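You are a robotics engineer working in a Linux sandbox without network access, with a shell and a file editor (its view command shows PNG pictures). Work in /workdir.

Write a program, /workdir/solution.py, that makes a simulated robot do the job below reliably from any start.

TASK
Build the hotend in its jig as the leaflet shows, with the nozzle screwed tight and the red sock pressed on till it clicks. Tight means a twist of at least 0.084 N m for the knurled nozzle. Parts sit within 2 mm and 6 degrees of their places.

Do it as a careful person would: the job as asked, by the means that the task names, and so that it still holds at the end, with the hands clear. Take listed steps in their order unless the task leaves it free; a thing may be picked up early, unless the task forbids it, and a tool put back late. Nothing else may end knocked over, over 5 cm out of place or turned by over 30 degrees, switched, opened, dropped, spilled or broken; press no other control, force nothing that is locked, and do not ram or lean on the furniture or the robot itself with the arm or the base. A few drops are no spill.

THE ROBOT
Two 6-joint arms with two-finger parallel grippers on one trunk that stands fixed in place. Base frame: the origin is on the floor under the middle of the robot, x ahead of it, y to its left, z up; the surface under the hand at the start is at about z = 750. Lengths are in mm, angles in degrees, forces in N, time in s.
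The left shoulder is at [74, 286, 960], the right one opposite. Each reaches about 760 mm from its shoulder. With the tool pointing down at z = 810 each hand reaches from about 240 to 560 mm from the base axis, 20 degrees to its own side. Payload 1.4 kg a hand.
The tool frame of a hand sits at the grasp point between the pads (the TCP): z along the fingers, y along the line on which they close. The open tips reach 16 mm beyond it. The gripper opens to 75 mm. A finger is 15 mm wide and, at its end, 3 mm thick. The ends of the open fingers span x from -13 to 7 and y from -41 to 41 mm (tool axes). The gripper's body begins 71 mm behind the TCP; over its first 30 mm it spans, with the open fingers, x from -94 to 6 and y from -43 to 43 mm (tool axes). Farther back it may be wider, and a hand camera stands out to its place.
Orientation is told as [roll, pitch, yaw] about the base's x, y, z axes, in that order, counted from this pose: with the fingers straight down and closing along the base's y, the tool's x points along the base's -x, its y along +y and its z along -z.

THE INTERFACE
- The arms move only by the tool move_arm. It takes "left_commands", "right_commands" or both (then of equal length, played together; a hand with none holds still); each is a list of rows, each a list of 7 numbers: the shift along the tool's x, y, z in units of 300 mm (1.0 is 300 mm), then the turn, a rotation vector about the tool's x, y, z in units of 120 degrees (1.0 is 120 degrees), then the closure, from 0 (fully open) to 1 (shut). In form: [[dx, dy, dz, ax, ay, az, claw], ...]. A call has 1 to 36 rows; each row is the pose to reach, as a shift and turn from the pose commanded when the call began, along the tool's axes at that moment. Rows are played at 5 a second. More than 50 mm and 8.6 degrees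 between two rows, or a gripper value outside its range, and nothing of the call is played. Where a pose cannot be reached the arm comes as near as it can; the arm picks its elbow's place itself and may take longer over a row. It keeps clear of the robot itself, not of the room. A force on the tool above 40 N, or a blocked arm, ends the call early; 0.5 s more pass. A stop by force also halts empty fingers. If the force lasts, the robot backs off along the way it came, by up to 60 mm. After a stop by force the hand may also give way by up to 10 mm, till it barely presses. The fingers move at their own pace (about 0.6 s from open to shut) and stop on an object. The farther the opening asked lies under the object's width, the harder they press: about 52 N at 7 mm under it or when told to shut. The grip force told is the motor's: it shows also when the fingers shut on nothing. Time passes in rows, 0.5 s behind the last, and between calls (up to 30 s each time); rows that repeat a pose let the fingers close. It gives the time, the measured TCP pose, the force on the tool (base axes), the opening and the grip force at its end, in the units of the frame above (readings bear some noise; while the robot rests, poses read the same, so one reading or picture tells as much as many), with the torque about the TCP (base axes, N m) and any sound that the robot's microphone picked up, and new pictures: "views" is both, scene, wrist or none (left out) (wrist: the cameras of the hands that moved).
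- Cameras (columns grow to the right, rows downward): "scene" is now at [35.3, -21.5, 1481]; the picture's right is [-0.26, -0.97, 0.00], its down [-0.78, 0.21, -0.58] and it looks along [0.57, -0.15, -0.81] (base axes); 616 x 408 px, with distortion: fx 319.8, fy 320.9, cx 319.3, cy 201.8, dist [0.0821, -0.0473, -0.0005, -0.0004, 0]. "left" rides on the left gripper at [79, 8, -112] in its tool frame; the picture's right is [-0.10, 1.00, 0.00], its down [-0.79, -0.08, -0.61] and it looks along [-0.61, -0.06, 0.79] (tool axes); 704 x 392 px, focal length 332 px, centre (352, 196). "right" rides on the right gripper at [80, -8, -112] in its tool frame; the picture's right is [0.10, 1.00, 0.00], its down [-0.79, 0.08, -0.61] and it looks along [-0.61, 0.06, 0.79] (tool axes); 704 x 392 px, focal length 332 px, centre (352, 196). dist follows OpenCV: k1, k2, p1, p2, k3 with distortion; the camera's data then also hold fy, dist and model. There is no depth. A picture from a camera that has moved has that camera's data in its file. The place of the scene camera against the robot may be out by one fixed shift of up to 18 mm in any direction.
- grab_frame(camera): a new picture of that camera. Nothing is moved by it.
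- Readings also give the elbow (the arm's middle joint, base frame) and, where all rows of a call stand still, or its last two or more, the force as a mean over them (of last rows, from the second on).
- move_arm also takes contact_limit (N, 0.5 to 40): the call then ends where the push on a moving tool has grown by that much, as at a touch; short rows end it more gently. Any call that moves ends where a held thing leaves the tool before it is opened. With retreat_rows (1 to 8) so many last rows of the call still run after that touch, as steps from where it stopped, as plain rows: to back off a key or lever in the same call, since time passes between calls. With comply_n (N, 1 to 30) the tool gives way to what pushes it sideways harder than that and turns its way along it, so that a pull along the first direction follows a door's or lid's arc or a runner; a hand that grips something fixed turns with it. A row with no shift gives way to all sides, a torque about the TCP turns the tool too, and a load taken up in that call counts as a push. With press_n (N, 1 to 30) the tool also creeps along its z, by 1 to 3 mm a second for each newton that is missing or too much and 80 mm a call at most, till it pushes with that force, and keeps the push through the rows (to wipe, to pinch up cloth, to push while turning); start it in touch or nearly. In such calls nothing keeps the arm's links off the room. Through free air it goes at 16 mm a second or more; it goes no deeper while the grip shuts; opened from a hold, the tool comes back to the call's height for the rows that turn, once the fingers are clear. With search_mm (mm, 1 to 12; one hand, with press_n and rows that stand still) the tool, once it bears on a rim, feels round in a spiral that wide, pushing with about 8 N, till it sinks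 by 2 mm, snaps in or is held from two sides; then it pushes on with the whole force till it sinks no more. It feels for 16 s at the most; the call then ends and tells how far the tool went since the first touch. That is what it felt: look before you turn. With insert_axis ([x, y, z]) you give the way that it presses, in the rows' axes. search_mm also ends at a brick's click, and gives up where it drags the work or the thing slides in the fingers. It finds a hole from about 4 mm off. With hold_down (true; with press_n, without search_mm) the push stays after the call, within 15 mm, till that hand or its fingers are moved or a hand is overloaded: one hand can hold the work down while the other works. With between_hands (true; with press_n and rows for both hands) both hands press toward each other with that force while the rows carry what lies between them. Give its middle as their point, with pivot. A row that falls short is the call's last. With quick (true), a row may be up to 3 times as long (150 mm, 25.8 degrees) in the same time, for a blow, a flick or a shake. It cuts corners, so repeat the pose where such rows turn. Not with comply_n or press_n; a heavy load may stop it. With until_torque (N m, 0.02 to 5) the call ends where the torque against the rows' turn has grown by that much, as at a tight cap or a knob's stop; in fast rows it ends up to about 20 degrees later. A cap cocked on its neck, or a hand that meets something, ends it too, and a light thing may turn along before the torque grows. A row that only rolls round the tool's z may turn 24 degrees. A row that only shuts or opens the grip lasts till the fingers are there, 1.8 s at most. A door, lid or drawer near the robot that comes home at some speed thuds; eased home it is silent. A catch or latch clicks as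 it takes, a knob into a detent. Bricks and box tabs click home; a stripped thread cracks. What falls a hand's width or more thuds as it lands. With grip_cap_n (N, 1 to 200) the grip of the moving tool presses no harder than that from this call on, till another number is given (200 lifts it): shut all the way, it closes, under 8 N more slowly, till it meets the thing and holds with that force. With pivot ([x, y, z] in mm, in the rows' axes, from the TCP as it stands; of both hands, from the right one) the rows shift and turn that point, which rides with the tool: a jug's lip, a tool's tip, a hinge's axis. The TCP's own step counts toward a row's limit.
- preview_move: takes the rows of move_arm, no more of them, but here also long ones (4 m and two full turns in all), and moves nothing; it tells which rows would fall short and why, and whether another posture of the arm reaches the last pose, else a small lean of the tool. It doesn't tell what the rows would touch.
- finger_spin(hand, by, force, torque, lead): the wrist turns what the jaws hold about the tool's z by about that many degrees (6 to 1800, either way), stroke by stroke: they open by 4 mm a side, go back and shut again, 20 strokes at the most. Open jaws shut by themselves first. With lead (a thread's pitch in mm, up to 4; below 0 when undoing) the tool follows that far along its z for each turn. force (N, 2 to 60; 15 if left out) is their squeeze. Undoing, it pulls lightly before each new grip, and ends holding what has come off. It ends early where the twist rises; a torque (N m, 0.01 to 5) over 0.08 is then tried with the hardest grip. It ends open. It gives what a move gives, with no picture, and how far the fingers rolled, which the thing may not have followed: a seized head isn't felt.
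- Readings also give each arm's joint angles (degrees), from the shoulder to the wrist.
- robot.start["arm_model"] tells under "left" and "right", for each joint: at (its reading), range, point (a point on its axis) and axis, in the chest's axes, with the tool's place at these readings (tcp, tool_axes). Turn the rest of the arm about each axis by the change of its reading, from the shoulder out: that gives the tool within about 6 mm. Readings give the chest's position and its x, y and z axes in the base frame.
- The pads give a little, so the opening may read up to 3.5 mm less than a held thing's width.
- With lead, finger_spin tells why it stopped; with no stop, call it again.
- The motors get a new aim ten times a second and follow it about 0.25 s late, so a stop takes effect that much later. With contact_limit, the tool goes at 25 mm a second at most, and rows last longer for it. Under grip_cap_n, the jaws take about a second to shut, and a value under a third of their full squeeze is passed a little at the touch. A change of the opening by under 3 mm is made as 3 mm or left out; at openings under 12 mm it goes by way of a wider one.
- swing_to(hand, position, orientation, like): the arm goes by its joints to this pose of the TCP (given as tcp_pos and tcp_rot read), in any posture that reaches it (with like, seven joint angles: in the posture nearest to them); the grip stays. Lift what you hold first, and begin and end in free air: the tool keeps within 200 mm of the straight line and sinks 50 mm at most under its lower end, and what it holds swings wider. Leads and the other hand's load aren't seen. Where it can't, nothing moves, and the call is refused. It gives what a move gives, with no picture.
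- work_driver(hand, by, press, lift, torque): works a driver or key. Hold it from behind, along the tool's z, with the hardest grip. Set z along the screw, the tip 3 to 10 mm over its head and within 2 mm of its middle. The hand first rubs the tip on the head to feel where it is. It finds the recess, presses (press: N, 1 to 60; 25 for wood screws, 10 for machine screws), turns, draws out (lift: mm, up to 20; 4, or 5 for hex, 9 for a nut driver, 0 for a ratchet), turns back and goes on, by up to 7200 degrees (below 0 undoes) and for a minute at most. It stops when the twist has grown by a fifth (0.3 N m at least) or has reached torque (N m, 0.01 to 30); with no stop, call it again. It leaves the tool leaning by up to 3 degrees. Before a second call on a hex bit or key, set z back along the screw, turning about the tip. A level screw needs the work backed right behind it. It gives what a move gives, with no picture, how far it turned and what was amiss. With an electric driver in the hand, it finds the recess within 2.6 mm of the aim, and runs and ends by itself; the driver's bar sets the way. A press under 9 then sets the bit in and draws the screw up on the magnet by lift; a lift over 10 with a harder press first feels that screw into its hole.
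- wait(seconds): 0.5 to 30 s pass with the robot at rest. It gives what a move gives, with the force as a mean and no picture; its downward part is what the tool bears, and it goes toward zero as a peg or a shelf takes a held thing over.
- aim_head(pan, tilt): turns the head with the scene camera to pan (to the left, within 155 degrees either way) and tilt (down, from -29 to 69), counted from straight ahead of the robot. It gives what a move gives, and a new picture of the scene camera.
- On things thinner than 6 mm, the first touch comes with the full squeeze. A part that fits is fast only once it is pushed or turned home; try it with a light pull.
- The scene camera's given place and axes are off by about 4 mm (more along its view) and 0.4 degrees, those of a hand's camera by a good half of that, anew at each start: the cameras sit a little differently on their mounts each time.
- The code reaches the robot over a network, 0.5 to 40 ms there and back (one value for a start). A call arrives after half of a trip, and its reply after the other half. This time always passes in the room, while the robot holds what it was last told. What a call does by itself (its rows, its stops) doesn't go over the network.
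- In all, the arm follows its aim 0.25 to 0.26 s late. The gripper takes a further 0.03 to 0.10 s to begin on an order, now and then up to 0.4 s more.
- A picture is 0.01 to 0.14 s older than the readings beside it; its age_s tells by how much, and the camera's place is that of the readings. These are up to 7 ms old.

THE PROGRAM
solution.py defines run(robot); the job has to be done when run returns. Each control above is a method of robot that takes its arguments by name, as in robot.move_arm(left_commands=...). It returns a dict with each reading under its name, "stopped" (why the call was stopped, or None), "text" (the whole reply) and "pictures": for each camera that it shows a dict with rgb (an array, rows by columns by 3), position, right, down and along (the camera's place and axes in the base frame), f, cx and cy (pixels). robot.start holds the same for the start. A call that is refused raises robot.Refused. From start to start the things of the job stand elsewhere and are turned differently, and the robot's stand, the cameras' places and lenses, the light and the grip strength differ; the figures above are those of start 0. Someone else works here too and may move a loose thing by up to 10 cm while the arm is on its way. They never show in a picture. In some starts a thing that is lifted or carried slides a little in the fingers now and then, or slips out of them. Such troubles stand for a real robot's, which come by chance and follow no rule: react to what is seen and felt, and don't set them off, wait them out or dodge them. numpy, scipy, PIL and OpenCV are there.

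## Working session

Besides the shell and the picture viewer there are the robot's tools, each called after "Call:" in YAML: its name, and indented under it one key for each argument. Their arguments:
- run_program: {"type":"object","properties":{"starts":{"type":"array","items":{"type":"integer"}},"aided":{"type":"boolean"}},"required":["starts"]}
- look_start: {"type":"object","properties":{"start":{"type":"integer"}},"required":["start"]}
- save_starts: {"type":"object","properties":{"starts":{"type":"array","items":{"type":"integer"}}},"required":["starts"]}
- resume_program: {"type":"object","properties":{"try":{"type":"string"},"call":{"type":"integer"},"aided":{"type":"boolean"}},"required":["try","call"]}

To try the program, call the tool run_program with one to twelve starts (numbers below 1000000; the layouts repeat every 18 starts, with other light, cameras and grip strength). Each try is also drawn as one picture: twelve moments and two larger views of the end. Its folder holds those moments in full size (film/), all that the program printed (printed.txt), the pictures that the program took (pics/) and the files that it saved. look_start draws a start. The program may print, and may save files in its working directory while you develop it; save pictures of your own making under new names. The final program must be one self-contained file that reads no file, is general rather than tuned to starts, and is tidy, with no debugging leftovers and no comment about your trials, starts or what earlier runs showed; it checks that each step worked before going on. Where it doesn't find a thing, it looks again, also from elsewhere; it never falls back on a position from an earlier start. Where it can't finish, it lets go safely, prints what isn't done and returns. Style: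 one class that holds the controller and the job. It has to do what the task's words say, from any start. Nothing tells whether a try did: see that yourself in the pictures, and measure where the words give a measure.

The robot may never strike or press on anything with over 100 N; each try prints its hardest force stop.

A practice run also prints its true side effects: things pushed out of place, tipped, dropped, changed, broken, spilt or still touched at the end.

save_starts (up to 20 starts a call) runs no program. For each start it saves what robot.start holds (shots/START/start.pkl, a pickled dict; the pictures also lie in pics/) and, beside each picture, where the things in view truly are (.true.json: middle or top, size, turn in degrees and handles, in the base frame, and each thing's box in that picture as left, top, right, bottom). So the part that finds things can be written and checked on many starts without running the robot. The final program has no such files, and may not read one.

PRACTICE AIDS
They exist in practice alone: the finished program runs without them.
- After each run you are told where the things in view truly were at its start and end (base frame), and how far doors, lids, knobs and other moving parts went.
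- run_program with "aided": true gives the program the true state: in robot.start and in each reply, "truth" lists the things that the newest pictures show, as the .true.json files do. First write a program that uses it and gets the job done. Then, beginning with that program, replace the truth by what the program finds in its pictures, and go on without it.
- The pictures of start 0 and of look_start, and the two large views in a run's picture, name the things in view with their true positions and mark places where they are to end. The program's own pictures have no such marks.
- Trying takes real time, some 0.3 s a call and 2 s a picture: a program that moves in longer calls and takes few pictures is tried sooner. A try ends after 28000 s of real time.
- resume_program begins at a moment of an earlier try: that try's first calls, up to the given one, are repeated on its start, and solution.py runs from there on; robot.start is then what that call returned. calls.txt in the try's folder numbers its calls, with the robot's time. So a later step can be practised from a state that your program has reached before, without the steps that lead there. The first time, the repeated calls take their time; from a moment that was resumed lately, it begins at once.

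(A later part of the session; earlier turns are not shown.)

```bash
cd /workdir; cat src/a_geo.py src/b_shapes.py src/c_arm.py
```

```text
import cv2
import numpy as np
from scipy.spatial.transform import Rotation

X, Y, Z = np.eye(3)


def turn(axis, degrees):
    return Rotation.from_rotvec(np.asarray(axis, float) * np.radians(degrees)).as_matrix()


def rotvec(rotation):
    return Rotation.from_matrix(rotation).as_rotvec()


def frame(position=(0, 0, 0), rotation=np.eye(3)):
    pose = np.eye(4)
    pose[:3, :3], pose[:3, 3] = rotation, position
    return pose


def inverse(pose):
    return frame(-pose[:3, :3].T @ pose[:3, 3], pose[:3, :3].T)


def apply(pose, points):
    return np.asarray(points) @ pose[:3, :3].T + pose[:3, 3]


def shifted(pose, shift):
    return frame(pose[:3, 3] + shift, pose[:3, :3])


def nudged(pose, step):
    """The pose shifted by step[:3] and turned about its own origin by step[3:] (radians), in outer axes."""
    return frame(pose[:3, 3] + step[:3], Rotation.from_rotvec(step[3:]).as_matrix() @ pose[:3, :3])


def offset(pose, other):
    """The step that nudges `other` into `pose`."""
    return np.r_[pose[:3, 3] - other[:3, 3], rotvec(pose[:3, :3] @ other[:3, :3].T)]


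def unit(vectors):
    vectors = np.asarray(vectors, float)
    return vectors / np.maximum(np.linalg.norm(vectors, axis=-1, keepdims=True), 1e-9)


def circle(radius, z, y=0.0, count=24):
    angles = (np.arange(count) + 0.5) * 2 * np.pi / count
    radius = radius * 1.005
    return np.c_[radius * np.cos(angles), y + radius * np.sin(angles), np.full(count, z)]


def oblong(length, width, z, y=0.0, corner=0.0):
    if not corner:
        return np.array([[a * length / 2, y + b * width / 2, z] for a, b in ((1, 1), (-1, 1), (-1, -1), (1, -1))])
    angles = np.radians([0, 30, 60, 90])
    centres = oblong(length - 2 * corner, width - 2 * corner, z, y)
    return np.array([centre + corner * np.array([np.cos(a + k * np.pi / 2), np.sin(a + k * np.pi / 2), 0])
                     for k, centre in enumerate(centres) for a in angles])


def capped(*loops):
    """The loops of a solid: those given, with both ends closed."""
    return [np.broadcast_to(loops[0].mean(0), loops[0].shape), *loops, np.broadcast_to(loops[-1].mean(0), loops[0].shape)]


def slab(length, width, low, high, y=0.0, corner=0.0):
    return capped(oblong(length, width, low, y, corner), oblong(length, width, high, y, corner))


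def lathe(*profile, y=0.0, count=24):
    return [circle(radius, z, y, count) for radius, z in profile]


class Shape:
    """A body made of skins, each a (material, loops) pair with quadrangles between its successive loops."""

    def __init__(self, *skins):
        self.skins, triangles, materials, edges, normals = skins, [], [], [], []
        for material, loops in skins:
            here = np.array(loops, float)
            ahead = np.roll(here, -1, 1)
            a, b, c, d = here[:-1], ahead[:-1], ahead[1:], here[1:]
            normal = unit(np.cross(c - a, d - b))
            both = np.concatenate([np.stack([a, b, c], 2), np.stack([a, c, d], 2)]).reshape(-1, 3, 3)
            both = both[np.linalg.norm(np.cross(both[:, 1] - both[:, 0], both[:, 2] - both[:, 0]), axis=1) > 1e-6]
            triangles.append(both)
            materials += [material] * len(both)
            before = np.concatenate([-normal[:1], normal])
            after = np.concatenate([normal, -normal[-1:]])
            edges += [np.stack([here, ahead], 2), np.stack([a, d], 2)]
            normals += [np.stack([before, after], 2), np.stack([np.roll(normal, 1, 1), normal], 2)]
        self.triangles, self.materials = np.concatenate(triangles), np.array(materials)
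        edges, normals = (np.concatenate([part.reshape(-1, 2, 3) for part in parts]) for parts in (edges, normals))
        bend = (normals[:, 0] * normals[:, 1]).sum(1)
        real = (np.linalg.norm(edges[:, 1] - edges[:, 0], axis=1) > 1e-6) & (bend < 0.9999)
        self.edges, self.normals, self.sharp = edges[real], normals[real], bend[real] < 0.8
        self.corners = np.unique(self.triangles.reshape(-1, 3).round(2), axis=0)

    def skins_at(self, pose):
        return [(material, [apply(pose, loop) for loop in loops]) for material, loops in self.skins]


def cast(triangles, rays):
    """Depth and index of the first triangle (camera frame) met by each ray (x, y, 1)."""
    a, b, c = triangles.transpose(1, 0, 2)
    sides = np.stack([np.cross(b, c), np.cross(c, a), np.cross(a, b)])
    volume = (a * sides[0]).sum(1)
    sides = (sides / np.where(np.abs(volume) < 1e-9, 1e-9, volume)[:, None]).transpose(0, 2, 1)
    u, v, w = np.float32(rays) @ np.float32(sides)
    nearness = (u + v + w) * (np.minimum(np.minimum(u, v), w) >= 0)
    index = nearness.argmax(1)
    return 1 / np.maximum(nearness[np.arange(len(rays)), index], 1e-6), index
from a_geo import *

METAL, GREY, BLACK, TEAL, WHITE, COPPER, BRASS, RED, BLUE, PLAIN = range(10)


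def moved(loops, x, y=0.0):
    return [loop + [x, y, 0] for loop in loops]


def on_edge(loops):
    return [loop[:, [0, 2, 1]] for loop in loops]


def tube(outer, inner, low, high):
    return lathe((outer, low), (outer, high), (inner, high), (inner, low))


def cut_wall(height, gap, front, back, half=18.5, radius=12.5, centre=16.7):
    """A wall of the shroud, with its round opening that is cut through to the top."""
    start = np.arcsin(gap / 2 / radius)
    inner = [(radius * np.sin(a), centre + radius * np.cos(a)) for a in np.linspace(start, 2 * np.pi - start, 17)]
    inner = [(gap / 2, height), *inner, (-gap / 2, height)]
    outer = [(half, height)] * 4 + [(half, 0)] * 5 + [(0, 0)] + [(-half, 0)] * 5 + [(-half, height)] * 4
    return capped(*[np.array([[x, front, z], [u, front, w], [u, back, w], [x, back, z]])
                    for (x, z), (u, w) in zip(inner, outer)])


def fingers(width):
    cuts = ((16, 5.6, -7.2, 2.6, 0.1), (-10.7, 5.65, -29.8, 7.37, 0.83), (-42, 6.1, -58.7, 20, 3), (-62, 6.1, -90, 27, 3))
    return Shape(*[(PLAIN, capped(*[np.array([[edge, side * width / 2, z], [back, side * (width / 2 + inner), z],
                                              [back, side * (width / 2 + inner + 2), z],
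                                              [edge, side * (width / 2 + outer), z]])
                                    for z, edge, back, outer, inner in cuts])) for side in (1, -1)],
                 (PLAIN, moved(slab(100, 104, -80, -62), -44)))


# Each shape stands on z = 0, the way up that it has in the hotend, with the fan's side toward -y.
SHAPES = {
    'jig': Shape(
        (GREY, slab(90, 70, 1.3, 15.5)), (GREY, slab(30, 5, 30, 45, 27.3)), (PLAIN, slab(58, 8.7, 15, 15.6, -27.3)),
        (GREY, [oblong(length, width, z, 7.8, corner) for length, width, z, corner in (
            (50.2, 44.2, 15.5, 2.5), (50.2, 44.2, 30.7, 2.5), (36.8, 31.5, 30.7, 0.3), (36.8, 31.5, 28, 0.3), (1, 1, 28, 0.3))]),
        (BLACK, lathe((8, 28.05), (0, 28.05), y=7.8))),
    'tray': Shape(
        (BLUE, [oblong(319.4 - 2 * inset, 95.6 - 2 * inset, z, 0, 7 - inset) for inset, z in (
            (0, 0.8), (0, 8.4), (0.3, 9.1), (0.9, 9.6), (1.6, 9.6), (2.2, 9.1), (2.5, 8.4), (2.5, 4))] + [oblong(1, 1, 4, 0, 0.3)]),
        (PLAIN, moved(tube(11, 8.1, 4, 16.2), 125)), (PLAIN, moved(tube(9.1, 6.5, 4, 8.2), -80, 18)),
        (PLAIN, moved(tube(6.2, 3.5, 4, 26), -108, -18)),
        (PLAIN, moved([oblong(36.6, 16.2, 4), oblong(36.6, 16.2, 10.3), oblong(31.7, 11.4, 10.3), oblong(31.7, 11.4, 4)], 5))),
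    'cooler': Shape(
        (METAL, lathe((0, 0), (6.5, 0), (6.5, 12.6))), (METAL, slab(36, 30, 12.6, 15, 0, 1.75)),
        *[(METAL, slab(28, 22, 42.5 - 3.62 * k, 44.6 - 3.62 * k, 0, 1.75)) for k in range(8)], (PLAIN, slab(22, 16, 15, 43.6)),
        (METAL, lathe((5.7, 44.6), (5.7, 47.6), (2.8, 47.6))), (PLAIN, lathe((2.8, 47.6), (2.8, 44.7), (0, 44.7)))),
    'shroud': Shape(
        (TEAL, cut_wall(26.8, 14.5, 17.9, 21)), (TEAL, cut_wall(26.8, 14.5, -7.6, -4.3)), (TEAL, cut_wall(22.8, 21.7, -21, -17.8)),
        *[(TEAL, moved(slab(4.2, 22.2, 0, 26.8, 6.8), 16.4 * side)) for side in (1, -1)],
        *[(TEAL, moved(slab(3.2, 10.2, 0, 22.8, -12.7), 16.9 * side)) for side in (1, -1)], (TEAL, slab(30.6, 10.2, 0, 2.8, -12.7))),
    'fan': Shape((BLACK, on_edge(slab(30, 30, -5, 5, 15, 3))),
                 *[(METAL, on_edge(lathe((5.8, face), (0, face), y=15))) for face in (-5.1, 5.1)]),
    'ring': Shape((WHITE, lathe((5.9, 0), (9, 0), (9, 9.9), (5.9, 9.9))), (PLAIN, lathe((5.9, 9.9), (5.9, 0)))),
    'core': Shape((COPPER, lathe((3.6, 0), (5.5, 0), (5.5, 4), (10, 4), (10, 15.7), (3.6, 15.7))), (PLAIN, lathe((3.6, 15.7), (3.6, 0)))),
    'nozzle': Shape((METAL, lathe((0, 0), (2.6, 0), (2.6, 30.1))),
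                    (BRASS, lathe((2.6, 30.1), (6.45, 30.1), (6.45, 38.5), (2.9, 38.5), (2.9, 40.6), (0.5, 44), (0, 44)))),
    'sock': Shape((RED, lathe((10.2, 0), (13, 0), (13, 21.8), (4, 21.8))), (PLAIN, lathe((4, 21.8), (4, 19), (10.2, 19), (10.2, 0)))),
}
from a_geo import *

DOWN = np.diag([-1.0, 1.0, -1.0])
SIDES = {'left': -1, 'right': 1}
JOINT_RANGE = np.radians([[-148, -88, 23, -88, 2, -118], [173, 118, 175, 88, 178, 118]])
SHOULDER_OUT, UPPER_ARM, FOREARM, WRIST_DROP = 20.0, 264.0, np.array([245.0, 0.0, 60.0]), 74.0
STRAIGHT = np.arctan2(FOREARM[2], FOREARM[0])
TCP_FROM_WRIST = np.array([44.0, 0.0, 166.0])
LINK_WEIGHTS = np.array([12.8, 9.8, 4.4, 3.9, 7.8])
STIFFNESS = np.array([80, 80, 80, 10, 10, 10])
FLEX = np.array([0, 0, 0, 0.08, 0.08, 0])
# The slack behind each joint's sensor, and how much more than its lag a joint is led at the most.
SLACK = np.radians([0.12, 0, 0, 0, 0.03, 0.06])
WIND_UP = np.radians([0.5, 0.7, 0.7, 1.5, 1.5, 1.5])


def spins(axis, angles):
    """Rotation matrices about one axis, for angles of any shape (radians)."""
    cross = np.cross(np.eye(3), axis)
    angles = np.asarray(angles)[..., None, None]
    return np.eye(3) + np.sin(angles) * cross + (1 - np.cos(angles)) * (cross @ cross)


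def links(hand, joints):
    """The tool's pose, and a point on and the direction of each joint's axis, against the arm's stand."""
    side = SIDES[hand]
    heading = spins(Z, side * joints[0])
    upper, fore, wrist = heading @ spins(Y, np.cumsum(joints[1:4]) - np.radians([0, 90, 180]))
    tool = wrist @ spins(X, -side * (joints[4] - np.pi / 2)) @ spins(Z, -side * joints[5]) @ DOWN
    points = np.cumsum([0 * X, heading @ X * SHOULDER_OUT, upper @ Z * UPPER_ARM, fore @ FOREARM,
                        -wrist @ Z * WRIST_DROP, 0 * X], 0)
    axes = np.array([side * Z, *[heading @ Y] * 3, -side * wrist @ X, side * tool @ Z])
    return frame(points[5] + tool @ TCP_FROM_WRIST, tool), points, axes


def solve(hand, poses, least_elbow=STRAIGHT):
    """Joint angles for tool poses against the arm's stand. The wrist stops short on its way to those too far off."""
    wrist = poses[..., :3, 3] - poses[..., :3, :3] @ TCP_FROM_WRIST
    heading = np.arctan2(wrist[..., 1], wrist[..., 0])
    rest = spins(Z, -heading) @ poses[..., :3, :3] @ DOWN
    lean = np.arctan2(rest[..., 0, 2], rest[..., 2, 2])
    roll = -np.arcsin(np.clip(rest[..., 1, 2], -1, 1))
    twist = np.arctan2(rest[..., 1, 0], rest[..., 1, 1])
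    out = np.hypot(wrist[..., 0], wrist[..., 1]) - SHOULDER_OUT + WRIST_DROP * np.sin(lean)
    up = wrist[..., 2] + WRIST_DROP * np.cos(lean)
    length = np.linalg.norm(FOREARM)
    bend = np.arccos(np.clip((out ** 2 + up ** 2 - UPPER_ARM ** 2 - length ** 2) / (2 * UPPER_ARM * length), -1, 1))
    bend = np.maximum(bend, least_elbow - STRAIGHT)
    shoulder = np.arctan2(out, up) - np.arctan2(length * np.sin(bend), UPPER_ARM + length * np.cos(bend))
    elbow = bend + STRAIGHT
    side = SIDES[hand]
    return np.stack([side * heading, shoulder, elbow, lean + np.pi - shoulder - elbow, np.pi / 2 - side * roll,
                     -side * twist], -1)


def leeway(joints):
    """Degrees left to the nearest end of a joint's range."""
    return np.degrees(np.minimum(joints - JOINT_RANGE[0], JOINT_RANGE[1] - joints).min(-1))


def lag(joints, rising):
    """How far friction keeps each joint behind its command; the shoulder's grows with the reach."""
    elbow = np.degrees(joints[2])
    return np.radians(np.where(rising, [0.27, np.interp(elbow, [82, 104], [0.75, 0.6]), 0.42, 0.27, 0.33, 0.4],
                               [0.27, np.interp(elbow, [56, 104], [1.1, 0.78]), 0.5, 0.37, 0.35, 0.38]))


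def gravity_load(hand, joints):
    """The torque (N m) with which the arm's weight loads each joint."""
    tool, points, axes = links(hand, joints)
    centres = np.r_[(points[1:4] + points[2:5]) / 2, points[5:], [apply(tool, [-44, 0, -100])]]
    levers = np.einsum('jmk,jk->jm', np.cross(centres - points[:, None], -Z), axes) / 1000
    return np.triu(levers, -1) @ LINK_WEIGHTS


def drift(hand, joints, point):
    """Which way a point (against the stand) slides over the bench for each millimetre that it is pushed up."""
    _, points, axes = links(hand, joints)
    way = give(hand, joints, point, Z) @ np.cross(axes, point - points)
    return way / way[2] - Z


def give(hand, joints, point, force):
    """How far the joints' aims must lie beyond their places for a point (against the stand) to push with a force."""
    _, points, axes = links(hand, joints)
    return np.cross(axes, point - points) @ force / 1000 / STIFFNESS
```

```bash
cd /workdir; cat src/d_sight.py src/e_belief.py
```

```text
from b_shapes import *
from numpy.lib.stride_tricks import sliding_window_view

PAD = 48
# Per material: mean and spread of log(R/G), log(B/G) and log brightness, against the bench top.
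COLOURS = {
    METAL: ((-0.05, 0.19, -0.1), (0.08, 0.1, 0.7)), GREY: ((-0.06, 0.2, -0.55), (0.07, 0.08, 0.5)),
    BLACK: ((-0.05, 0.2, -1.5), (0.15, 0.22, 0.45)), TEAL: ((-1.1, 0.17, -0.7), (0.42, 0.15, 0.8)),
    WHITE: ((-0.05, 0.25, 0.4), (0.08, 0.1, 0.45)), COPPER: ((0.6, -0.3, -0.7), (0.22, 0.25, 0.9)),
    BRASS: ((0.3, -0.75, -0.8), (0.17, 0.33, 1.0)), RED: ((1.3, 0.22, -0.5), (0.4, 0.18, 0.7)),
    BLUE: ((-0.42, 0.85, -0.4), (0.2, 0.25, 0.6)),
}


class View:
    """A picture of a hand camera, prepared for matching shapes to it. Poses here are in the camera's frame."""

    def __init__(self, picture, white):
        self.rgb = picture['rgb'].astype(np.float32)
        self.focal, self.centre = picture['f'], np.array([picture['cx'], picture['cy']]) - 0.5
        self.size = np.array(self.rgb.shape[1::-1])
        self.tones = np.sqrt(self.rgb * np.float32(110 / white) + 25) * 20
        smooth = cv2.GaussianBlur(self.tones, (0, 0), 0.7)
        across, down = cv2.Sobel(smooth, -1, 1, 0) / 8, cv2.Sobel(smooth, -1, 0, 1) / 8
        xx, xy, yy = (np.einsum('ijk,ijk->ij', a, b) for a, b in ((across, across), (across, down), (down, down)))
        maps = [(xx - yy) / (xx + yy + 50), 2 * xy / (xx + yy + 50)]
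        logs = np.log((cv2.GaussianBlur(self.rgb, (0, 0), 0.7) / white).astype(np.float32) + 0.08)
        self.colour = logs @ np.float32([[1, 0, 1 / 3], [-1, -1, 1 / 3], [0, 1, 1 / 3]])
        for material in range(PLAIN):
            mean, spread = np.float32(COLOURS[material])
            distance = np.square((self.colour - mean) / spread) @ np.ones(3, np.float32)
            maps.append(1 / (1 + np.square(distance / 5)))
        self.maps = np.pad(np.array(maps), ((0, 0), (PAD, PAD), (PAD, PAD)))

    def project(self, points):
        return points[..., :2] / np.maximum(points[..., 2:], 1) * self.focal + self.centre

    def rays(self, pixels):
        return np.c_[(pixels - self.centre) / self.focal, np.ones(len(pixels))]

    def outline(self, shape, pose, others, count=320):
        """Points on the shape's visible edges, the edges' directions, the materials on either side, and the
        share of the edges that is neither hidden by other shapes nor outside the picture."""
        edges, normals = apply(pose, shape.edges), shape.normals @ pose[:3, :3].T
        facing = (normals * edges[:, :1]).sum(2)
        drawn = np.flatnonzero((shape.sharp | (facing.prod(1) < 0)) & (edges[..., 2].min(1) > 20))
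        ends = self.project(edges[drawn])
        lengths = np.linalg.norm(ends[:, 1] - ends[:, 0], axis=1)
        spacing = max(1.5, lengths.sum() / (2 * count))
        places = np.arange(spacing / 2, lengths.sum(), spacing)
        k = np.searchsorted(np.cumsum(lengths), places)
        along = shape.edges[drawn[k], 1] - shape.edges[drawn[k], 0]
        points = shape.edges[drawn[k], 1] - along * ((np.cumsum(lengths)[k] - places) / lengths[k])[:, None]
        seen = apply(pose, points)
        pixels, across = self.project(seen), unit(ends[k, 1] - ends[k, 0])[:, ::-1] * [1, -1]
        triangles = apply(pose, shape.triangles)
        depth, hit = (a.reshape(2, -1) for a in cast(triangles, self.rays(np.r_[pixels + across * 0.05, pixels - across * 0.05])))
        planes = unit(np.cross(triangles[:, 1] - triangles[:, 0], triangles[:, 2] - triangles[:, 0]))[hit]
        sides = np.where(depth < 1e5, shape.materials[hit], -1)
        good = (depth.min(0) > seen[:, 2] - 0.3) & ((np.abs(depth[0] - depth[1]) > 0.8) | (sides[0] != sides[1])
                                                    | (np.abs((planes[0] * planes[1]).sum(1)) < 0.85))
        total = max(good.sum(), 1)
        good &= ((pixels > 3) & (pixels < self.size - 4)).all(1)
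        for other, where in others:
            corners = self.project(apply(where, other.corners))
            near = np.flatnonzero(good & ((pixels > corners.min(0)) & (pixels < corners.max(0))).all(1))
            if len(near):
                good[near] = cast(apply(where, other.triangles), self.rays(pixels[near]))[0] > seen[near, 2] - 1
        return points[good], unit(along[good]), sides.T[good], good.sum() / total

    def trace(self, outline, pose):
        """Where an outline's points lie in the camera frame and in the picture, and the edges' normals there."""
        seen = apply(pose, outline[0])
        pixels = self.project(seen)
        return seen, pixels, unit(self.project(seen + outline[1] @ pose[:3, :3].T * 0.1) - pixels)[:, ::-1] * [1, -1]

    def template(self, outline, pose):
        """Map index, pixel and weight of all that should be seen of an outline: edges and colours beside them."""
        _, pixels, across = self.trace(outline, pose)
        sides, count = outline[2], len(pixels)
        own = np.where(sides < 0, sides[:, ::-1], sides)
        weight = np.where(own == PLAIN, 0, np.where(sides < 0, -0.5, 0.5))
        return (np.r_[np.zeros(count, int), np.ones(count, int), 2 + own.T.ravel() % PLAIN],
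                np.r_[pixels, pixels, pixels + 1.8 * across, pixels - 1.8 * across],
                np.r_[across[:, 0] ** 2 - across[:, 1] ** 2, 2 * across.prod(1), weight.T.ravel()] / count)

    def slide(self, outline, pose, reach):
        """The best match when the pose is slid across the picture by up to `reach` pixels."""
        index, pixels, weight = self.template(outline, pose)
        reach = int(np.clip(reach, 1, PAD))
        corner = np.clip(np.round(pixels).astype(int) + PAD - reach, 0, self.size + 2 * (PAD - reach) - 1)
        windows = sliding_window_view(self.maps, (2 * reach + 1,) * 2, (1, 2))[index, corner[:, 1], corner[:, 0]]
        scores = np.tensordot(weight.astype(np.float32), windows, 1)
        shift = np.array(np.unravel_index(scores.argmax(), scores.shape))[::-1] - reach
        middle = pixels.mean(0)
        before, after = unit(self.rays(np.array([middle, middle + shift])))
        return scores.max(), Rotation.from_rotvec(np.cross(before, after)).as_matrix()

    def sample(self, index, pixels):
        """The values of maps at pixels."""
        cells = np.clip(np.round(pixels).astype(int) + PAD, 0, self.size + 2 * PAD - 1)
        return self.maps[index, cells[..., 1], cells[..., 0]]

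    def plainness(self, outline, pose):
        """How plainly an outline shows: by edges on it rather than beside it, by the contrast and the colour along
        its silhouette, and by its size."""
        _, pixels, across = self.trace(outline, pose)
        before, on, after = (np.mean(self.sample(0, at) * (across[:, 0] ** 2 - across[:, 1] ** 2) + self.sample(1, at) * 2 * across.prod(1))
                             for at in (pixels - 3 * across, pixels, pixels + 3 * across))
        rim = outline[2].min(1) < 0
        own, inward = outline[2][rim].max(1), across[rim] * np.where(outline[2][rim, 1:] < 0, 1, -1)
        if not (own != PLAIN).any():
            return 0.0
        inside, outside = (cv2.remap(self.colour, np.float32([pixels[rim] + inward * step]), None, cv2.INTER_LINEAR)[0]
                           for step in (2, -2.5))
        contrast = np.square(inside - outside) @ [1, 1, 0.25]
        colour = self.sample(2 + own % PLAIN, pixels[rim] + 1.8 * inward)[own != PLAIN].mean()
        area = cv2.contourArea(cv2.convexHull(np.float32(pixels))) + 1
        return on - (before + after) / 4 + np.mean(contrast / (contrast + 0.15 ** 2)) + 0.4 * colour + 0.15 * np.log(area / 1800)

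    def edges_near(self, outline, pose, steps):
        """How an outline's points move across their edges as the pose is nudged, and for each of some steps along their
        normals: the exact place of an edge of the picture, how clear it is (0 to 1), and the odds that it is the one.
        On a silhouette, an edge at which the shape's colour ends is the likelier."""
        seen, pixels, across = self.trace(outline, pose)
        lines = pixels[:, None] + np.pad(steps, 2, 'reflect', reflect_type='odd')[:, None] * across[:, None]
        profile = sum(cv2.remap(self.tones, np.float32(lines + aside * across[:, None, ::-1] * [1, -1]), None,
                                cv2.INTER_CUBIC, borderMode=cv2.BORDER_REPLICATE) for aside in (-1, 0, 1)) / 3
        slope = np.linalg.norm(profile[:, 2:] - profile[:, :-2], axis=2)
        before, here, after = slope[:, :-2], slope[:, 1:-1], slope[:, 2:]
        places = steps + 0.5 * np.clip((after - before) / np.maximum(2 * (2 * here - before - after), 1e-6), -0.5, 0.5)
        clear = (here >= before) * (here > after) * here ** 2 / (here ** 2 + 10 ** 2)
        sides, own = outline[2], outline[2].max(1)
        colour = np.pad(self.sample(2 + own[:, None] % PLAIN, lines), ((0, 0), (1, 1)), 'edge')
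        inward = ((sides[:, 1] < 0) * 1.0 - (sides[:, 0] < 0)) * (own != PLAIN)
        ending = np.maximum((colour[:, 6:] - colour[:, :-6]) * inward[:, None], 0)
        lever = np.c_[across, -(across * seen[:, :2] / seen[:, 2:]).sum(1)] * self.focal / seen[:, 2:]
        return np.c_[lever, np.cross(seen - pose[:3, 3], lever)], places, clear, clear * (1 + 4 * ending)


def refine(sights, pose, expected, certainty, spreads, tries=1):
    """Draw a pose onto the edges in one or more (view, outline) pairs, ever more sharply, from many nudges at once.
    Gives the best pose, the edges' evidence as normal equations for a further nudge, and how well they are met."""
    reach = round(3 * spreads[0] + 2)
    steps = np.arange(-reach, reach + 0.1, 0.5)
    jacobian, places, clear, odds = map(np.concatenate, zip(*[view.edges_near(outline, pose, steps) for view, outline in sights]))
    products = np.einsum('mi,mj->mij', jacobian, jacobian).reshape(-1, 36)
    scatter = np.linalg.inv(products.mean(0).reshape(6, 6) / spreads[0] ** 2 * 2 + certainty)
    nudges = np.random.default_rng(0).normal(size=(tries, 6)) @ np.linalg.cholesky(scatter).T
    nudges[0], home = 0, offset(expected, pose)

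    def blurred(values, spread):
        return values @ np.exp(-0.5 * ((steps[:, None] - steps) / spread) ** 2)

    def cells():
        return np.arange(len(jacobian)), np.clip(np.round((nudges @ jacobian.T + reach) * 2).astype(int), 0, 4 * reach)

    for spread in spreads:
        near = blurred(odds, spread) + 1e-9
        aims, weights = blurred(odds * places, spread) / near, near / (near + 0.5) * 0.5 / spread ** 2
        for _ in range(3):
            at = cells()
            evidence, pull = (weights[at] @ products).reshape(-1, 6, 6), (weights * aims)[at] @ jacobian
            nudges = np.linalg.solve(evidence + certainty, (pull + certainty @ home)[..., None])[..., 0]
    met = np.minimum(blurred(clear, 0.66), 1)[cells()].mean(1)
    k = np.argmax(met - 0.003 * np.einsum('ki,ij,kj->k', nudges - home, certainty, nudges - home))
    return nudged(pose, nudges[k]), evidence[k], pull[k] - evidence[k] @ nudges[k], met[k]
from c_arm import *
from d_sight import *
from collections import namedtuple
from scipy.linalg import block_diag

DEGREE = np.pi / 180
# How well a shape fits (2 to 3 where it is there), the share of it in sight, its pose and the information on that.
Fit = namedtuple('Fit', 'score share seen evidence')


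def spread(x, y, z, roll, pitch, yaw, axes=np.eye(3)):
    """Covariance of a pose, from standard deviations (mm, degrees) along and about the given axes."""
    root = block_diag(axes, axes * DEGREE) * [x, y, z, roll, pitch, yaw]
    return root @ root.T


def about(pivot, covariance):
    """The covariance of a pose, from that of a point which rides with it at `pivot` from its origin."""
    lever = np.eye(6)
    lever[:3, 3:] = np.cross(np.eye(3), pivot)
    return lever @ covariance @ lever.T


class Belief:
    """A Kalman filter over the arms' errors and the poses of things. A thing's pose is held against its
    parent: the room (None), a hand or another thing."""

    def __init__(self, stands):
        self.values, self.parents, self.covariance = {}, {}, np.zeros((0, 0))
        self.joints, self.slack, self.flex = {}, dict.fromkeys(stands, np.zeros(6)), dict.fromkeys(stands, np.zeros(6))
        for hand, stand in stands.items():
            self.put((hand, 'stand'), stand, spread(2, 2, 1.5, 0.35, 0.35, 0))
            self.put((hand, 'offset'), np.zeros(6), np.diag(np.radians([0.7, 1.2, 1.2, 2, 2, 2]) ** 2))
            self.put((hand, 'sag'), np.radians([0, 0, -0.1, 1, 0.5, 0]), np.diag(np.radians([0, 0.15, 0.15, 0.5, 1, 0]) ** 2))

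    def slot(self, key):
        return 6 * list(self.values).index(key) + np.arange(6)

    def put(self, key, value, covariance, parent=None):
        if key not in self.values:
            self.covariance = np.pad(self.covariance, (0, 6))
        self.values[key], self.parents[key] = value, parent
        self.covariance[self.slot(key)] = self.covariance[:, self.slot(key)] = 0
        self.loosen(key, covariance)

    def loosen(self, key, covariance):
        self.covariance[np.ix_(self.slot(key), self.slot(key))] += covariance

    def doubt_arm(self, hand):
        self.loosen((hand, 'offset'), np.diag(np.radians([0.3, 0.4, 0.4, 0.8, 0.8, 0.8]) ** 2))

    def arm_read(self, hand, joints):
        """Note new joint readings. The play in the joints is forgotten as far as they have moved."""
        key, full = (hand, 'play'), np.radians([0.05, 0.08, 0.08, 0.22, 0.22, 0.2]) ** 2
        if key not in self.values:
            self.put(key, np.zeros(6), np.diag(full))
        else:
            keep = np.exp(-np.abs(joints - self.joints[hand]) / (3 * DEGREE))
            self.values[key] = self.values[key] * keep
            self.covariance[self.slot(key)] *= keep[:, None]
            self.covariance[:, self.slot(key)] *= keep
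            self.loosen(key, np.diag(full * (1 - keep ** 2)))
            self.slack[hand] = np.clip(self.slack[hand] + self.joints[hand] - joints, -SLACK, SLACK)
        self.joints[hand] = joints

    def joint_error(self, hand, joints, values):
        return values[hand, 'offset'] + values[hand, 'play'] + values[hand, 'sag'] * gravity_load(hand, joints)

    def joints_for(self, hand, poses):
        """The joint readings (slack aside) at which the tool would truly be at these poses."""
        error = self.joint_error(hand, self.joints[hand], self.values)
        joints = solve(hand, inverse(self.values[hand, 'stand']) @ poses, JOINT_RANGE[0, 2] + error[2])
        return joints - (self.joint_error(hand, joints, self.values) if joints.ndim == 1 else error)

    def pose(self, key, values=None):
        """Where a hand's tool, a camera or a thing truly is."""
        values = values or self.values
        if key is None:
            return np.eye(4)
        if key in SIDES:
            joints = self.joints[key] + self.slack[key] + self.flex[key] + self.joint_error(key, self.joints[key], values)
            return values[key, 'stand'] @ links(key, joints)[0]
        return self.pose(self.parents[key], values) @ values[key]

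    def chain(self, key):
        if key in SIDES:
            return [(key, error) for error in ('stand', 'offset', 'sag', 'play')]
        return [] if key is None else [key] + self.chain(self.parents[key])

    def relative(self, key, base):
        """A pose against another, its Jacobian and its covariance."""
        def pose(values):
            return inverse(self.pose(base, values)) @ self.pose(key, values)

        here, jacobian = pose(self.values), np.zeros((6, len(self.covariance)))
        for entry in set(self.chain(key)) ^ set(self.chain(base)):
            for column, step in zip(self.slot(entry), np.eye(6) * 1e-4):
                jacobian[:, column] = offset(pose({**self.values, entry: self.stepped(entry, step)}), here) / 1e-4
        return here, jacobian, jacobian @ self.covariance @ jacobian.T

    def stepped(self, key, step):
        value = self.values[key]
        return nudged(value, step) if value.ndim == 2 else value + step

    def learn(self, key, base, measured, evidence):
        """Take in a measurement of one pose against another, with its information matrix."""
        first, total = dict(self.values), np.zeros(len(self.covariance))
        for _ in range(2):
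            here, jacobian, covariance = self.relative(key, base)
            gain = self.covariance @ jacobian.T @ np.linalg.solve(np.eye(6) + evidence @ covariance, evidence)
            total = gain @ (offset(measured, here) + jacobian @ total)
            self.values = first
            self.values = {entry: self.stepped(entry, total[self.slot(entry)]) for entry in first}
        self.covariance = self.covariance - gain @ jacobian @ self.covariance
        self.covariance = (self.covariance + self.covariance.T) / 2


def match(view, shape, expected, covariance, others, tries=24):
    """The best fit of a shape near its expected pose, by its edges and colours."""
    outline, unseen = view.outline(shape, expected, others), Fit(0.0, 0.0, expected, np.zeros((6, 6)))
    if len(outline[0]) < 20 or outline[3] < 0.25:
        return unseen
    centre, covariance = apply(expected, shape.corners.mean(0)), covariance + spread(*[0.8] * 6)
    sideways = np.linalg.svd(centre[None])[2][1:]
    lever = np.c_[sideways, np.cross(centre - expected[:3, 3], sideways)]
    lateral = lever @ covariance @ lever.T
    reach = 3 * np.sqrt(np.linalg.eigvalsh(lateral)[-1]) * view.focal / centre[2] + 2
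    rest = covariance - covariance @ lever.T @ np.linalg.solve(lateral + np.eye(2) * 1e-3, lever @ covariance)
    sizes, axes = np.linalg.eigh(rest)
    steps = np.random.default_rng(0).normal(size=(tries, 6)) * np.sqrt(np.abs(sizes)) @ axes.T * 1.3
    guesses = []
    for step in [np.zeros(6), *steps]:
        pose = nudged(expected, step)
        score, shift = view.slide(outline, pose, reach)
        guesses.append((score, frame(rotation=shift) @ pose))
    certainty, fits = np.linalg.inv(covariance), []
    blur = np.std([view.project(apply(nudged(expected, step), outline[0])) for step in steps], 0).mean()
    for _, pose in sorted(guesses, key=lambda guess: -guess[0])[:3]:
        pose, _, _, met = refine([(view, outline)], pose, expected, certainty, np.geomspace(np.clip(blur, 1.5, 6), 0.8, 4), 24)
        away = offset(pose, expected)
        fits.append((met - 0.003 * away @ certainty @ away, pose))
    pose = max(fits, key=lambda fit: fit[0])[1]
    outline = view.outline(shape, pose, others)
    if len(outline[0]) < 20:
        return unseen
    pose = refine([(view, outline)], pose, expected, certainty, (1.5, 1, 0.8), 32)[0]
    pose, evidence, pull, met = refine([(view, outline)], pose, expected, certainty, (0.8, 0.7))
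    evidence = evidence + np.linalg.inv(spread(*[100] * 6))
    measured = nudged(pose, np.linalg.solve(evidence, pull))
    ray = np.linalg.svd(centre[None])[2].T
    depth = 0.3 * centre[2] ** 2 / view.focal / np.ptp(outline[0], axis=0).max() + 0.001 * centre[2]
    evidence = np.linalg.inv(np.linalg.inv(evidence) + spread(depth, 0.1, 0.1, 0.15, 0.3, 0.3, ray))
    return Fit(met + view.plainness(outline, pose) + 0.2 * outline[3], outline[3], measured, evidence)


def match_fingers(views, expected, covariance):
    """The tool's pose against its camera and the information on it, from the fingers' silhouettes."""
    sights = []
    for view in views:
        points, along, sides, _ = view.outline(view.fingers, expected, [], 400)
        rim = (sides.min(1) < 0) & (points[:, 2] > -38)
        sights.append((view, (points[rim], along[rim], sides[rim])))
    certainty, fits = np.linalg.inv(covariance), []
    for depth in np.arange(-12, 12.1, 1.5):
        for view, outline in sights:
            pose = shifted(expected, Z * depth)
            pose = frame(rotation=view.slide(outline, pose, 12)[1]) @ pose
            fits.append(refine(sights, pose, expected, certainty, (2, 1.2, 0.8, 0.7)))
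    pose, evidence, pull, _ = max(fits, key=lambda fit: fit[3])
    return nudged(pose, np.linalg.solve(evidence, pull)), np.linalg.inv(np.linalg.inv(evidence) + spread(*[0.15] * 6))
```

```bash
cd /workdir; cat src/e_search.py src/f_plan.py
```

```text
from e_belief import *

BENCH = 750.0
CLOSE = 310.0
AREA = np.stack(np.meshgrid(np.arange(220, 680, 2.5), np.arange(-520, 440, 2.5), [BENCH]), -1)[:, :, 0]
# material: what marks a thing out, at `centre`, over about `radius`. least: the score that it has in poor light.
# par: the score that other things can reach. rests, props: the turns about x and y in which it can lie on a flat top,
# and on a rim or in a holder.
Looks = namedtuple('Looks', 'material centre radius least par rests props')
LOOKS = {
    'tray': Looks(BLUE, (0, 0, 5), 45, 2.0, 2.6, [(0, 0)], []),
    'jig': Looks(GREY, (0, 0, 18), 38, 1.85, 2.1, [(0, 0)], []),
    'shroud': Looks(TEAL, (0, 0, 13), 19, 1.9, 2.15, [(0, 0), (90, 0), (-90, 0), (180, 0), (0, 90), (0, -90)], []),
    'sock': Looks(RED, (0, 0, 11), 13, 1.9, 2.4, [(0, 0), (0, 90), (0, 180)], []),
    'core': Looks(COPPER, (0, 0, 9), 9, 1.75, 2.2, [(0, 0), (0, 90), (0, 180)], [(0, 25)]),
    'cooler': Looks(METAL, (0, 0, 28), 17, 1.9, 2.1, [(0, 0), (97.5, 0), (0, 97.5)], []),
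    'fan': Looks(BLACK, (0, 0, 15), 13, 1.9, 2.45, [(0, 0), (90, 0), (-90, 0)], []),
    'ring': Looks(WHITE, (0, 0, 5), 9, 1.55, 2.25, [(0, 0), (0, 90)], []),
    'nozzle': Looks(BRASS, (0, 0, 35), 6, 1.7, 2.25, [(0, 82.5)], [(0, 0), (0, 98)]),
}
# The trays' and jigs' tops on which a part may lie: half length, half width and height.
FLOORS = {'tray': (157, 45, 4), 'jig': (45, 35, 15.5)}
ROUND = ('ring', 'core', 'nozzle', 'sock')
# Where the nozzle's knurl is when it stands in its holder, and points in the tray's holders, which look like the ring.
STANDING_KNURL = (-108, -18, 39)
HOLDERS = np.array([(-108, -18, 20), (-108, -18, 10), (-80, 18, 4), (125, 0, 10), (-10, 0, 6), (5, 0, 6), (20, 0, 6)])
# Levels of trust in a thing's place: how far its best fit scored above par.
LOST, LIKELY, SURE, CERTAIN = -1.0, -0.25, 0.0, 0.2


def upright(position, yaw=0.0):
    return frame(position, turn(Z, yaw))


def resting(name, rest, step):
    """The poses, `step` degrees apart, in which a thing lies that way with its centre over the origin."""
    rotation = turn(X, rest[0]) @ turn(Y, rest[1])
    low = 0 if name in FLOORS else (SHAPES[name].corners @ rotation[2]).min()
    pose = frame(-np.r_[rotation[:2] @ LOOKS[name].centre, low], rotation)
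    yaws = np.arange(-180, 0, step) if name == 'tray' else np.arange(0, 360, step)
    return [upright(0 * Z, yaw) @ pose for yaw in (yaws[:1] if name in ROUND and rest[1] % 180 == 0 else yaws)]


def rest_spread(name, pose, across, yaw):
    """The covariance of a thing that is taken to rest at a pose."""
    rise, tilt = (0.2, 0.1) if name in FLOORS else (2.5, 7) if name == 'nozzle' else (1.5, 4)
    return about(pose[:3, :3] @ LOOKS[name].centre, spread(across, across, rise, tilt, tilt, yaw))


def reach_of_sight(name):
    return 500 if name in FLOORS else CLOSE


def patches(view, name, others, odds):
    """The places of the bench at which a thing's colour stands out most, weighed by their odds, the best first.
    What other things account for is left out. Things as pale as the bench stand out by their edges."""
    looks, maps = LOOKS[name], view.maps[:, PAD:-PAD, PAD:-PAD]
    colour = np.sqrt(maps[2 + looks.material]) * (np.hypot(maps[0], maps[1]) if looks.material in (METAL, WHITE) else 1)
    taken = np.zeros_like(colour)
    for shape, pose in others:
        for triangle in np.int32(view.project(apply(pose, shape.triangles))):
            cv2.fillConvexPoly(taken, triangle, 1)
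    colour *= 1 - cv2.dilate(taken, np.ones((5, 5)))
    places = AREA + Z * looks.centre[2] * (0.3 if name == 'nozzle' else 1)
    seen = apply(view.room, places)
    flat = cv2.remap(colour, np.float32(view.project(seen)), None, cv2.INTER_LINEAR)
    inner, outer = (cv2.GaussianBlur(flat, (0, 0), share * looks.radius / 2.5) for share in (0.55, 1.6))
    strength = (inner - 0.8 * outer) * odds * (np.linalg.norm(seen, axis=2) < reach_of_sight(name))
    found = []
    while strength.max() > max([0.04] + [0.3 * peak for peak, _ in found]) and len(found) < 5:
        found.append((strength.max(), places.reshape(-1, 3)[strength.argmax()]))
        strength[np.linalg.norm(places - found[-1][1], axis=2) < 1.3 * looks.radius + 4] = 0
    return [place for _, place in found]


def search(view, name, shape, place, others, floor):
    """Fits of a thing lying in any of its ways about a place, each with the resting pose that it began from.
    `floor` tells the height of a place."""
    looks, eye, guesses = LOOKS[name], inverse(view.room)[:3, 3], []

    def lying(pose, through):
        spot = eye + (through - eye) * (floor(through) + apply(pose, looks.centre)[2] - eye[2]) / (through - eye)[2]
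        return shifted(pose, [*spot[:2], floor(spot)])

    reach = (0.5 * looks.radius + 5) * view.focal / max(apply(view.room, place)[2], 50) * {'tray': 2.5, 'nozzle': 2}.get(name, 1)
    for rest in looks.rests + looks.props:
        tried = []
        for pose in resting(name, rest, 5 if name == 'tray' else 15):
            expected = view.room @ lying(pose, place)
            outline = view.outline(shape, expected, others, 100)
            if outline[3] > 0.4 and len(outline[0]) > 20:
                score, shift = view.slide(outline, expected, reach)
                tried.append((score, lying(pose, apply(inverse(view.room), shift @ apply(expected, looks.centre)))))
        guesses += sorted(tried, key=lambda guess: -guess[0])[:3]
    guesses.sort(key=lambda guess: -guess[0])
    axes = block_diag(*[view.room[:3, :3]] * 2)
    for score, pose in guesses[:6]:
        if score > max(0.3, 0.7 * guesses[0][0]):
            expected = view.room @ pose
            covariance = axes @ rest_spread(name, pose, 2, 6) @ axes.T + about((view.room - expected)[:3, 3], view.doubt)
            fit = match(view, shape, expected, covariance, others, 12)
            if fit.share > 0.4:
                yield fit, pose
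from e_search import *

OPENING = 75.0
# support, seat: the part it sits on and where. entry, short, proud: how far above the seat it first meets a rim, is
# let go and comes to rest. ways: equal ways round. grips: closing direction, width and point on the part.
# bites: how far the fingertips reach past that point. squeeze: the grip force. cant: the forward tilt with which
# its edge catches the rim of its seat as it slides ahead.
Part = namedtuple('Part', 'support seat entry short proud ways grips bites squeeze cant')
PARTS = {
    'cooler': Part('jig', (0, 7.9, 15.5), 12, 0, 0, 2, [(0, 22, (0, 0, 38)), (90, 28, (0, 0, 38))], (7, 4), 25, 4),
    'shroud': Part('cooler', (0, -7.05, 15.4), 32, 0, 0, 1, [(a, 37, (0, 3, 20)) for a in (90, 270)], (8, 4), 20, 0),
    'fan': Part('shroud', (0, -12.7, 2.7), 26, 9, 0, 1,
                [(a, w, (0, 0, 24)) for a, w in ((0, 10), (90, 30), (180, 10), (270, 30))], (5, 3), 15, 0),
    'ring': Part('cooler', (0, 0, 44.5), 3.5, 0, 0, 36, [(0, 18, (0, 0, 6))], (3.5, 2), 20, -5),
    'core': Part('ring', (0, 0, 6), 4, 0, 0, 36, [(0, 20, (0, 0, 10.5))], (5, 3), 25, 5),
    'nozzle': Part('core', (0, 0, -14.3), 30.1, 10, 6, 36, [(0, 12.6, (0, 0, 34.5))], (3.5, 2), 40, 0),
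    'sock': Part('core', (0, 0, 5.8), 19, 5, 1, 36, [(0, 26, (0, 0, 15))], (7, 4), 5, 0),
}
# Spare grips, for a part that lies so that its usual ones are out of the question: from the side, and from end to end
# (between two heights, at a distance from the axis).
SIDE_GRIPS = {'cooler': [(a, 13, (0, 0, 4)) for a in (0, 90)], 'nozzle': [(0, 5.2, (0, 0, z)) for z in (4, 10, 16, 22)],
              'shroud': [(a, 42, (x, 0, 13)) for a in (0, 180) for x in (-14, 14)]}
END_GRIPS = {'cooler': [(0, 47.6, 0), (12.6, 44.6, 13)], 'fan': [(0, 30, 0)], 'ring': [(0, 9.9, 0)], 'core': [(0, 15.7, 0)],
             'sock': [(0, 21.8, 0)]}
# The gear that stands about the tray, as boxes against the tray's station: x from and to, y from and to, and height.
GEAR = [(65, 135, 135, 235, 4), (76, 104, 144, 226, 83), (165, 400, 115, 255, 160),  # test fan and power supply
        (65, 300, -90, 40, 20), (77, 103, -112, 62, 7), (120, 300, -45, -5, 330),  # insert press
        (-55, 20, 222, 282, 18), (0, 200, -600, -440, 60),  # battery cells and soldering iron
        (92, 230, -352, -188, 3), (112, 400, -480, -90, 75)]  # leaflet's stand
# The leaflet leans back over its stand: x and height of its lower edge, its slope, and y of its left side.
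LEAFLET = (76, 75, 1.9, -55)
Grasp = namedtuple('Grasp', 'pose width gap cost')


def hand_pose(position, yaw=0.0, pitch=0.0):
    """A tool pose: fingers down, leaned by `pitch` about the closing line, then turned about the vertical."""
    return frame(position, turn(Z, yaw) @ turn(Y, pitch) @ DOWN)


def lattice(*sides):
    return np.stack(np.meshgrid(*sides), -1).reshape(-1, len(sides))


def finger_points(heights, shares, outside):
    """Points on the outer or inner faces of the shut fingers, at some heights and shares of their breadth."""
    heights, shares, sides = lattice(heights, shares, [1, -1]).T
    back, thick = (np.interp(-heights, [-16, 11, 42, 62], sizes) for sizes in ([-7.5, -30, -62, -90], [2.9, 7.6, 20.4, 27]))
    return np.c_[6.2 + (back - 6.2) * shares, sides * (0.01 + outside * thick * (1 - 0.85 * shares)), heights]


BACKS = finger_points([*range(16, -15, -3), -20, -27, -35, -43, -52], np.linspace(0, 1, 5), True)
PADS = np.r_[finger_points(range(13, -15, -3), [0, 1], False), finger_points([16], np.linspace(0, 1, 5), False)]
# Points of the room that the fingers sweep as they close, and the share of the gap by which each is open.
SWEEP, SWEEP_OPEN = np.r_[BACKS, PADS, PADS, PADS], np.repeat([1, 1, 0.5, 0], [len(BACKS)] + [len(PADS)] * 3)
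BODY = np.r_[lattice(np.linspace(-94, 6, 5), np.linspace(-45, 45, 5), [-64, -100]),
             lattice([20, 45], [0], [-118]), lattice([72, 100], [-22, 0, 22], [-108, -142])]


def grasps_of(name):
    """The ways of holding a part, each with a price: by its usual grips and by the spare ones."""
    part, corners, grasps = PARTS[name], SHAPES[name].corners, []
    holds = [(hand_pose(point, direction, pitch), width, 0)
             for direction, width, point in part.grips for pitch in range(-160, 161, 5)]
    holds += [(hand_pose(point, direction, side * pitch), width, 3) for direction, width, point in SIDE_GRIPS.get(name, [])
              for pitch in range(40, 141, 5 if name == 'cooler' else 10) for side in (1, -1)]
    holds += [(frame(Z * (low + high) / 2, turn(X, side * 90)) @ hand_pose(0 * Z, 0, pitch) @ frame(-Z * out), high - low, 3 + out / 4)
              for low, high, out in END_GRIPS.get(name, []) for pitch in range(0, 360 // part.ways, 5) for side in (1, -1)]
    for hold, width, price in holds:
        for rank, bite in enumerate(part.bites):
            pose = hold @ frame([2, 0, bite - 16])
            x, y, z = apply(inverse(pose), corners).T
            if not ((np.abs(y) > width / 2 + 1) & (z < 18) & (x < 6.5) & (x > 0.9 * z - 23)).any():
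                grasps += [Grasp(pose, width, gap, price + 0.5 * rank + cost) for gap, cost in ((12, 0), (6, 0.7))]
    return grasps


def ways_round(name, pose):
    """The poses in which a part looks the same as in this one."""
    ways = PARTS[name].ways
    return np.array([pose @ upright(0 * Z, yaw) for yaw in np.arange(ways) * 360 / ways])


def stages_of(name, terrain):
    """Poses on the free bench before the tray in which a part can be let go, each with a price for its risk."""
    spots = lattice(np.arange(260, np.clip(terrain.station[0] - 105, 300, 370), 30), np.arange(-200, 201, 40), [BENCH])
    rings = np.concatenate([circle(radius, 0) for radius in (0, 15, 30, 45)])
    blocked = terrain.clearance(spots[:, None] + rings)[:, 3] < -1
    spots = [spots[(np.linalg.norm(spots[:, :2] - [330, y], axis=1) + 1000 * blocked).argmin()] for y in (-50, 50)]
    rests = [(rest, 3 * bool(k)) for k, rest in enumerate(LOOKS[name].rests)] + [((0, 100), 1)] * (name == 'nozzle')
    return [(shifted(pose, spot), risk) for spot in spots for rest, risk in rests for pose in resting(name, rest, 20)]


def placed(poses, points):
    return np.float32(points) @ np.float32(poses[:, :3, :3].transpose(0, 2, 1)) + np.float32(poses[:, None, :3, 3])


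def hull(hand, poses, joints):
    """For each tool pose, points on the gripper's body, its camera and the wrist's motor."""
    wrist = spins(Z, SIDES[hand] * joints[:, 0]) @ spins(Y, joints[:, 1:4].sum(1) - np.pi)
    motor = placed(poses, -TCP_FROM_WRIST[None]) + lattice([-30, 40, 105], [-30, 0, 30], [-33, 45]) @ wrist.transpose(0, 2, 1)
    return np.concatenate([placed(poses, BODY), motor], 1)


def overreach(station, points):
    """How far rows of points reach beyond the room in which the hand can move sideways past all the gear."""
    return np.maximum(points[..., 0] - station[0] - 55 - np.clip((points[..., 2] - BENCH - 70) / 2, 0, 45), 0).max(-1)


def before_leaflet(station, points):
    """How far points lie in front of the leaflet or, where they are lower, of its edge."""
    edge, height, slope, side = LEAFLET
    face = station[0] + edge + np.maximum(points[..., 2] - BENCH - height, 0) / slope
    return np.maximum(face - points[..., 0], points[..., 1] - station[1] - side)


class Terrain:
    """What the hand has to keep clear of: the leaflet, and a height map of the known things and the gear."""
    CORNER, SIZE, MARGINS = np.array([100, -600]), (1200, 700), (0, 1, 3, 7, 20)

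    def __init__(self, poses, station):
        self.station, heights = station, np.full(self.SIZE, BENCH, np.float32)
        faces = [triangle for name, pose in poses.items() for triangle in apply(pose, SHAPES[name].triangles)]
        faces += [np.array([[near, right], [far, right], [far, left], [near, left]]) @ [X, Y] + [*station[:2], BENCH + top]
                  for near, far, right, left, top in GEAR]
        for face in sorted(faces, key=lambda face: face[:, 2].max()):
            cv2.fillConvexPoly(heights, np.int32((face[:, :2] - self.CORNER) * 8), float(face[:, 2].max()), shift=3)
        self.heights = np.dstack([cv2.dilate(heights, cv2.getStructuringElement(cv2.MORPH_ELLIPSE, (2 * margin + 1,) * 2))
                                  for margin in self.MARGINS])

    def clearance(self, points):
        """How far the lowest of each row of points lies above the map, as widened by each of the margins."""
        points = np.float32(points)
        heights = cv2.remap(self.heights, points[..., :2] - np.float32(self.CORNER), None, cv2.INTER_NEAREST,
                            borderMode=cv2.BORDER_REPLICATE)
        return (points[..., 2:] - heights).transpose(0, 2, 1).copy().min(2)

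    def cost(self, hand, poses, joints, widths, gaps):
        """A price for holding the tool at each of these poses, its fingers closing over a gap to a width; about 10 and
        more where it would touch."""
        opened = np.float32((widths[:, None] + gaps[:, None] * SWEEP_OPEN) * np.sign(SWEEP[:, 1]) / 2)
        swept = placed(poses, SWEEP) + opened[..., None] * np.float32(poses[:, None, :3, 1])
        tips, body = self.clearance(swept), hull(hand, poses, joints)
        points = np.concatenate([swept[:, :len(BACKS)], np.float32(body)], 1)
        before = before_leaflet(self.station, points)
        gap = np.maximum(before, BENCH + LEAFLET[1] - points[..., 2]).min(1)
        close, wide = self.clearance(body)[:, 3:].T
        trunk = np.where((np.abs(body[..., 1]) < 220) & (body[..., 2] < 950), 185 - body[..., 0], 0).max(1)
        return (np.clip([0.3, 0.8, 1.3, -10] - tips[:, :4], 0, [8, 4, 4, 10]) @ [4, 1, 0.4, 0.15]
                + (np.maximum(12 - close, 0) / 4) ** 2 + np.clip(np.maximum((5 - wide) / 10, (23 - gap) / 5), 0, 3)
                + (np.maximum(14 - gap, 0) / 2.8) ** 2 + 3 * (before.min(1) < 5)
                + overreach(self.station, body) / 40 + (np.maximum(trunk, 0) / 6) ** 2)
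```

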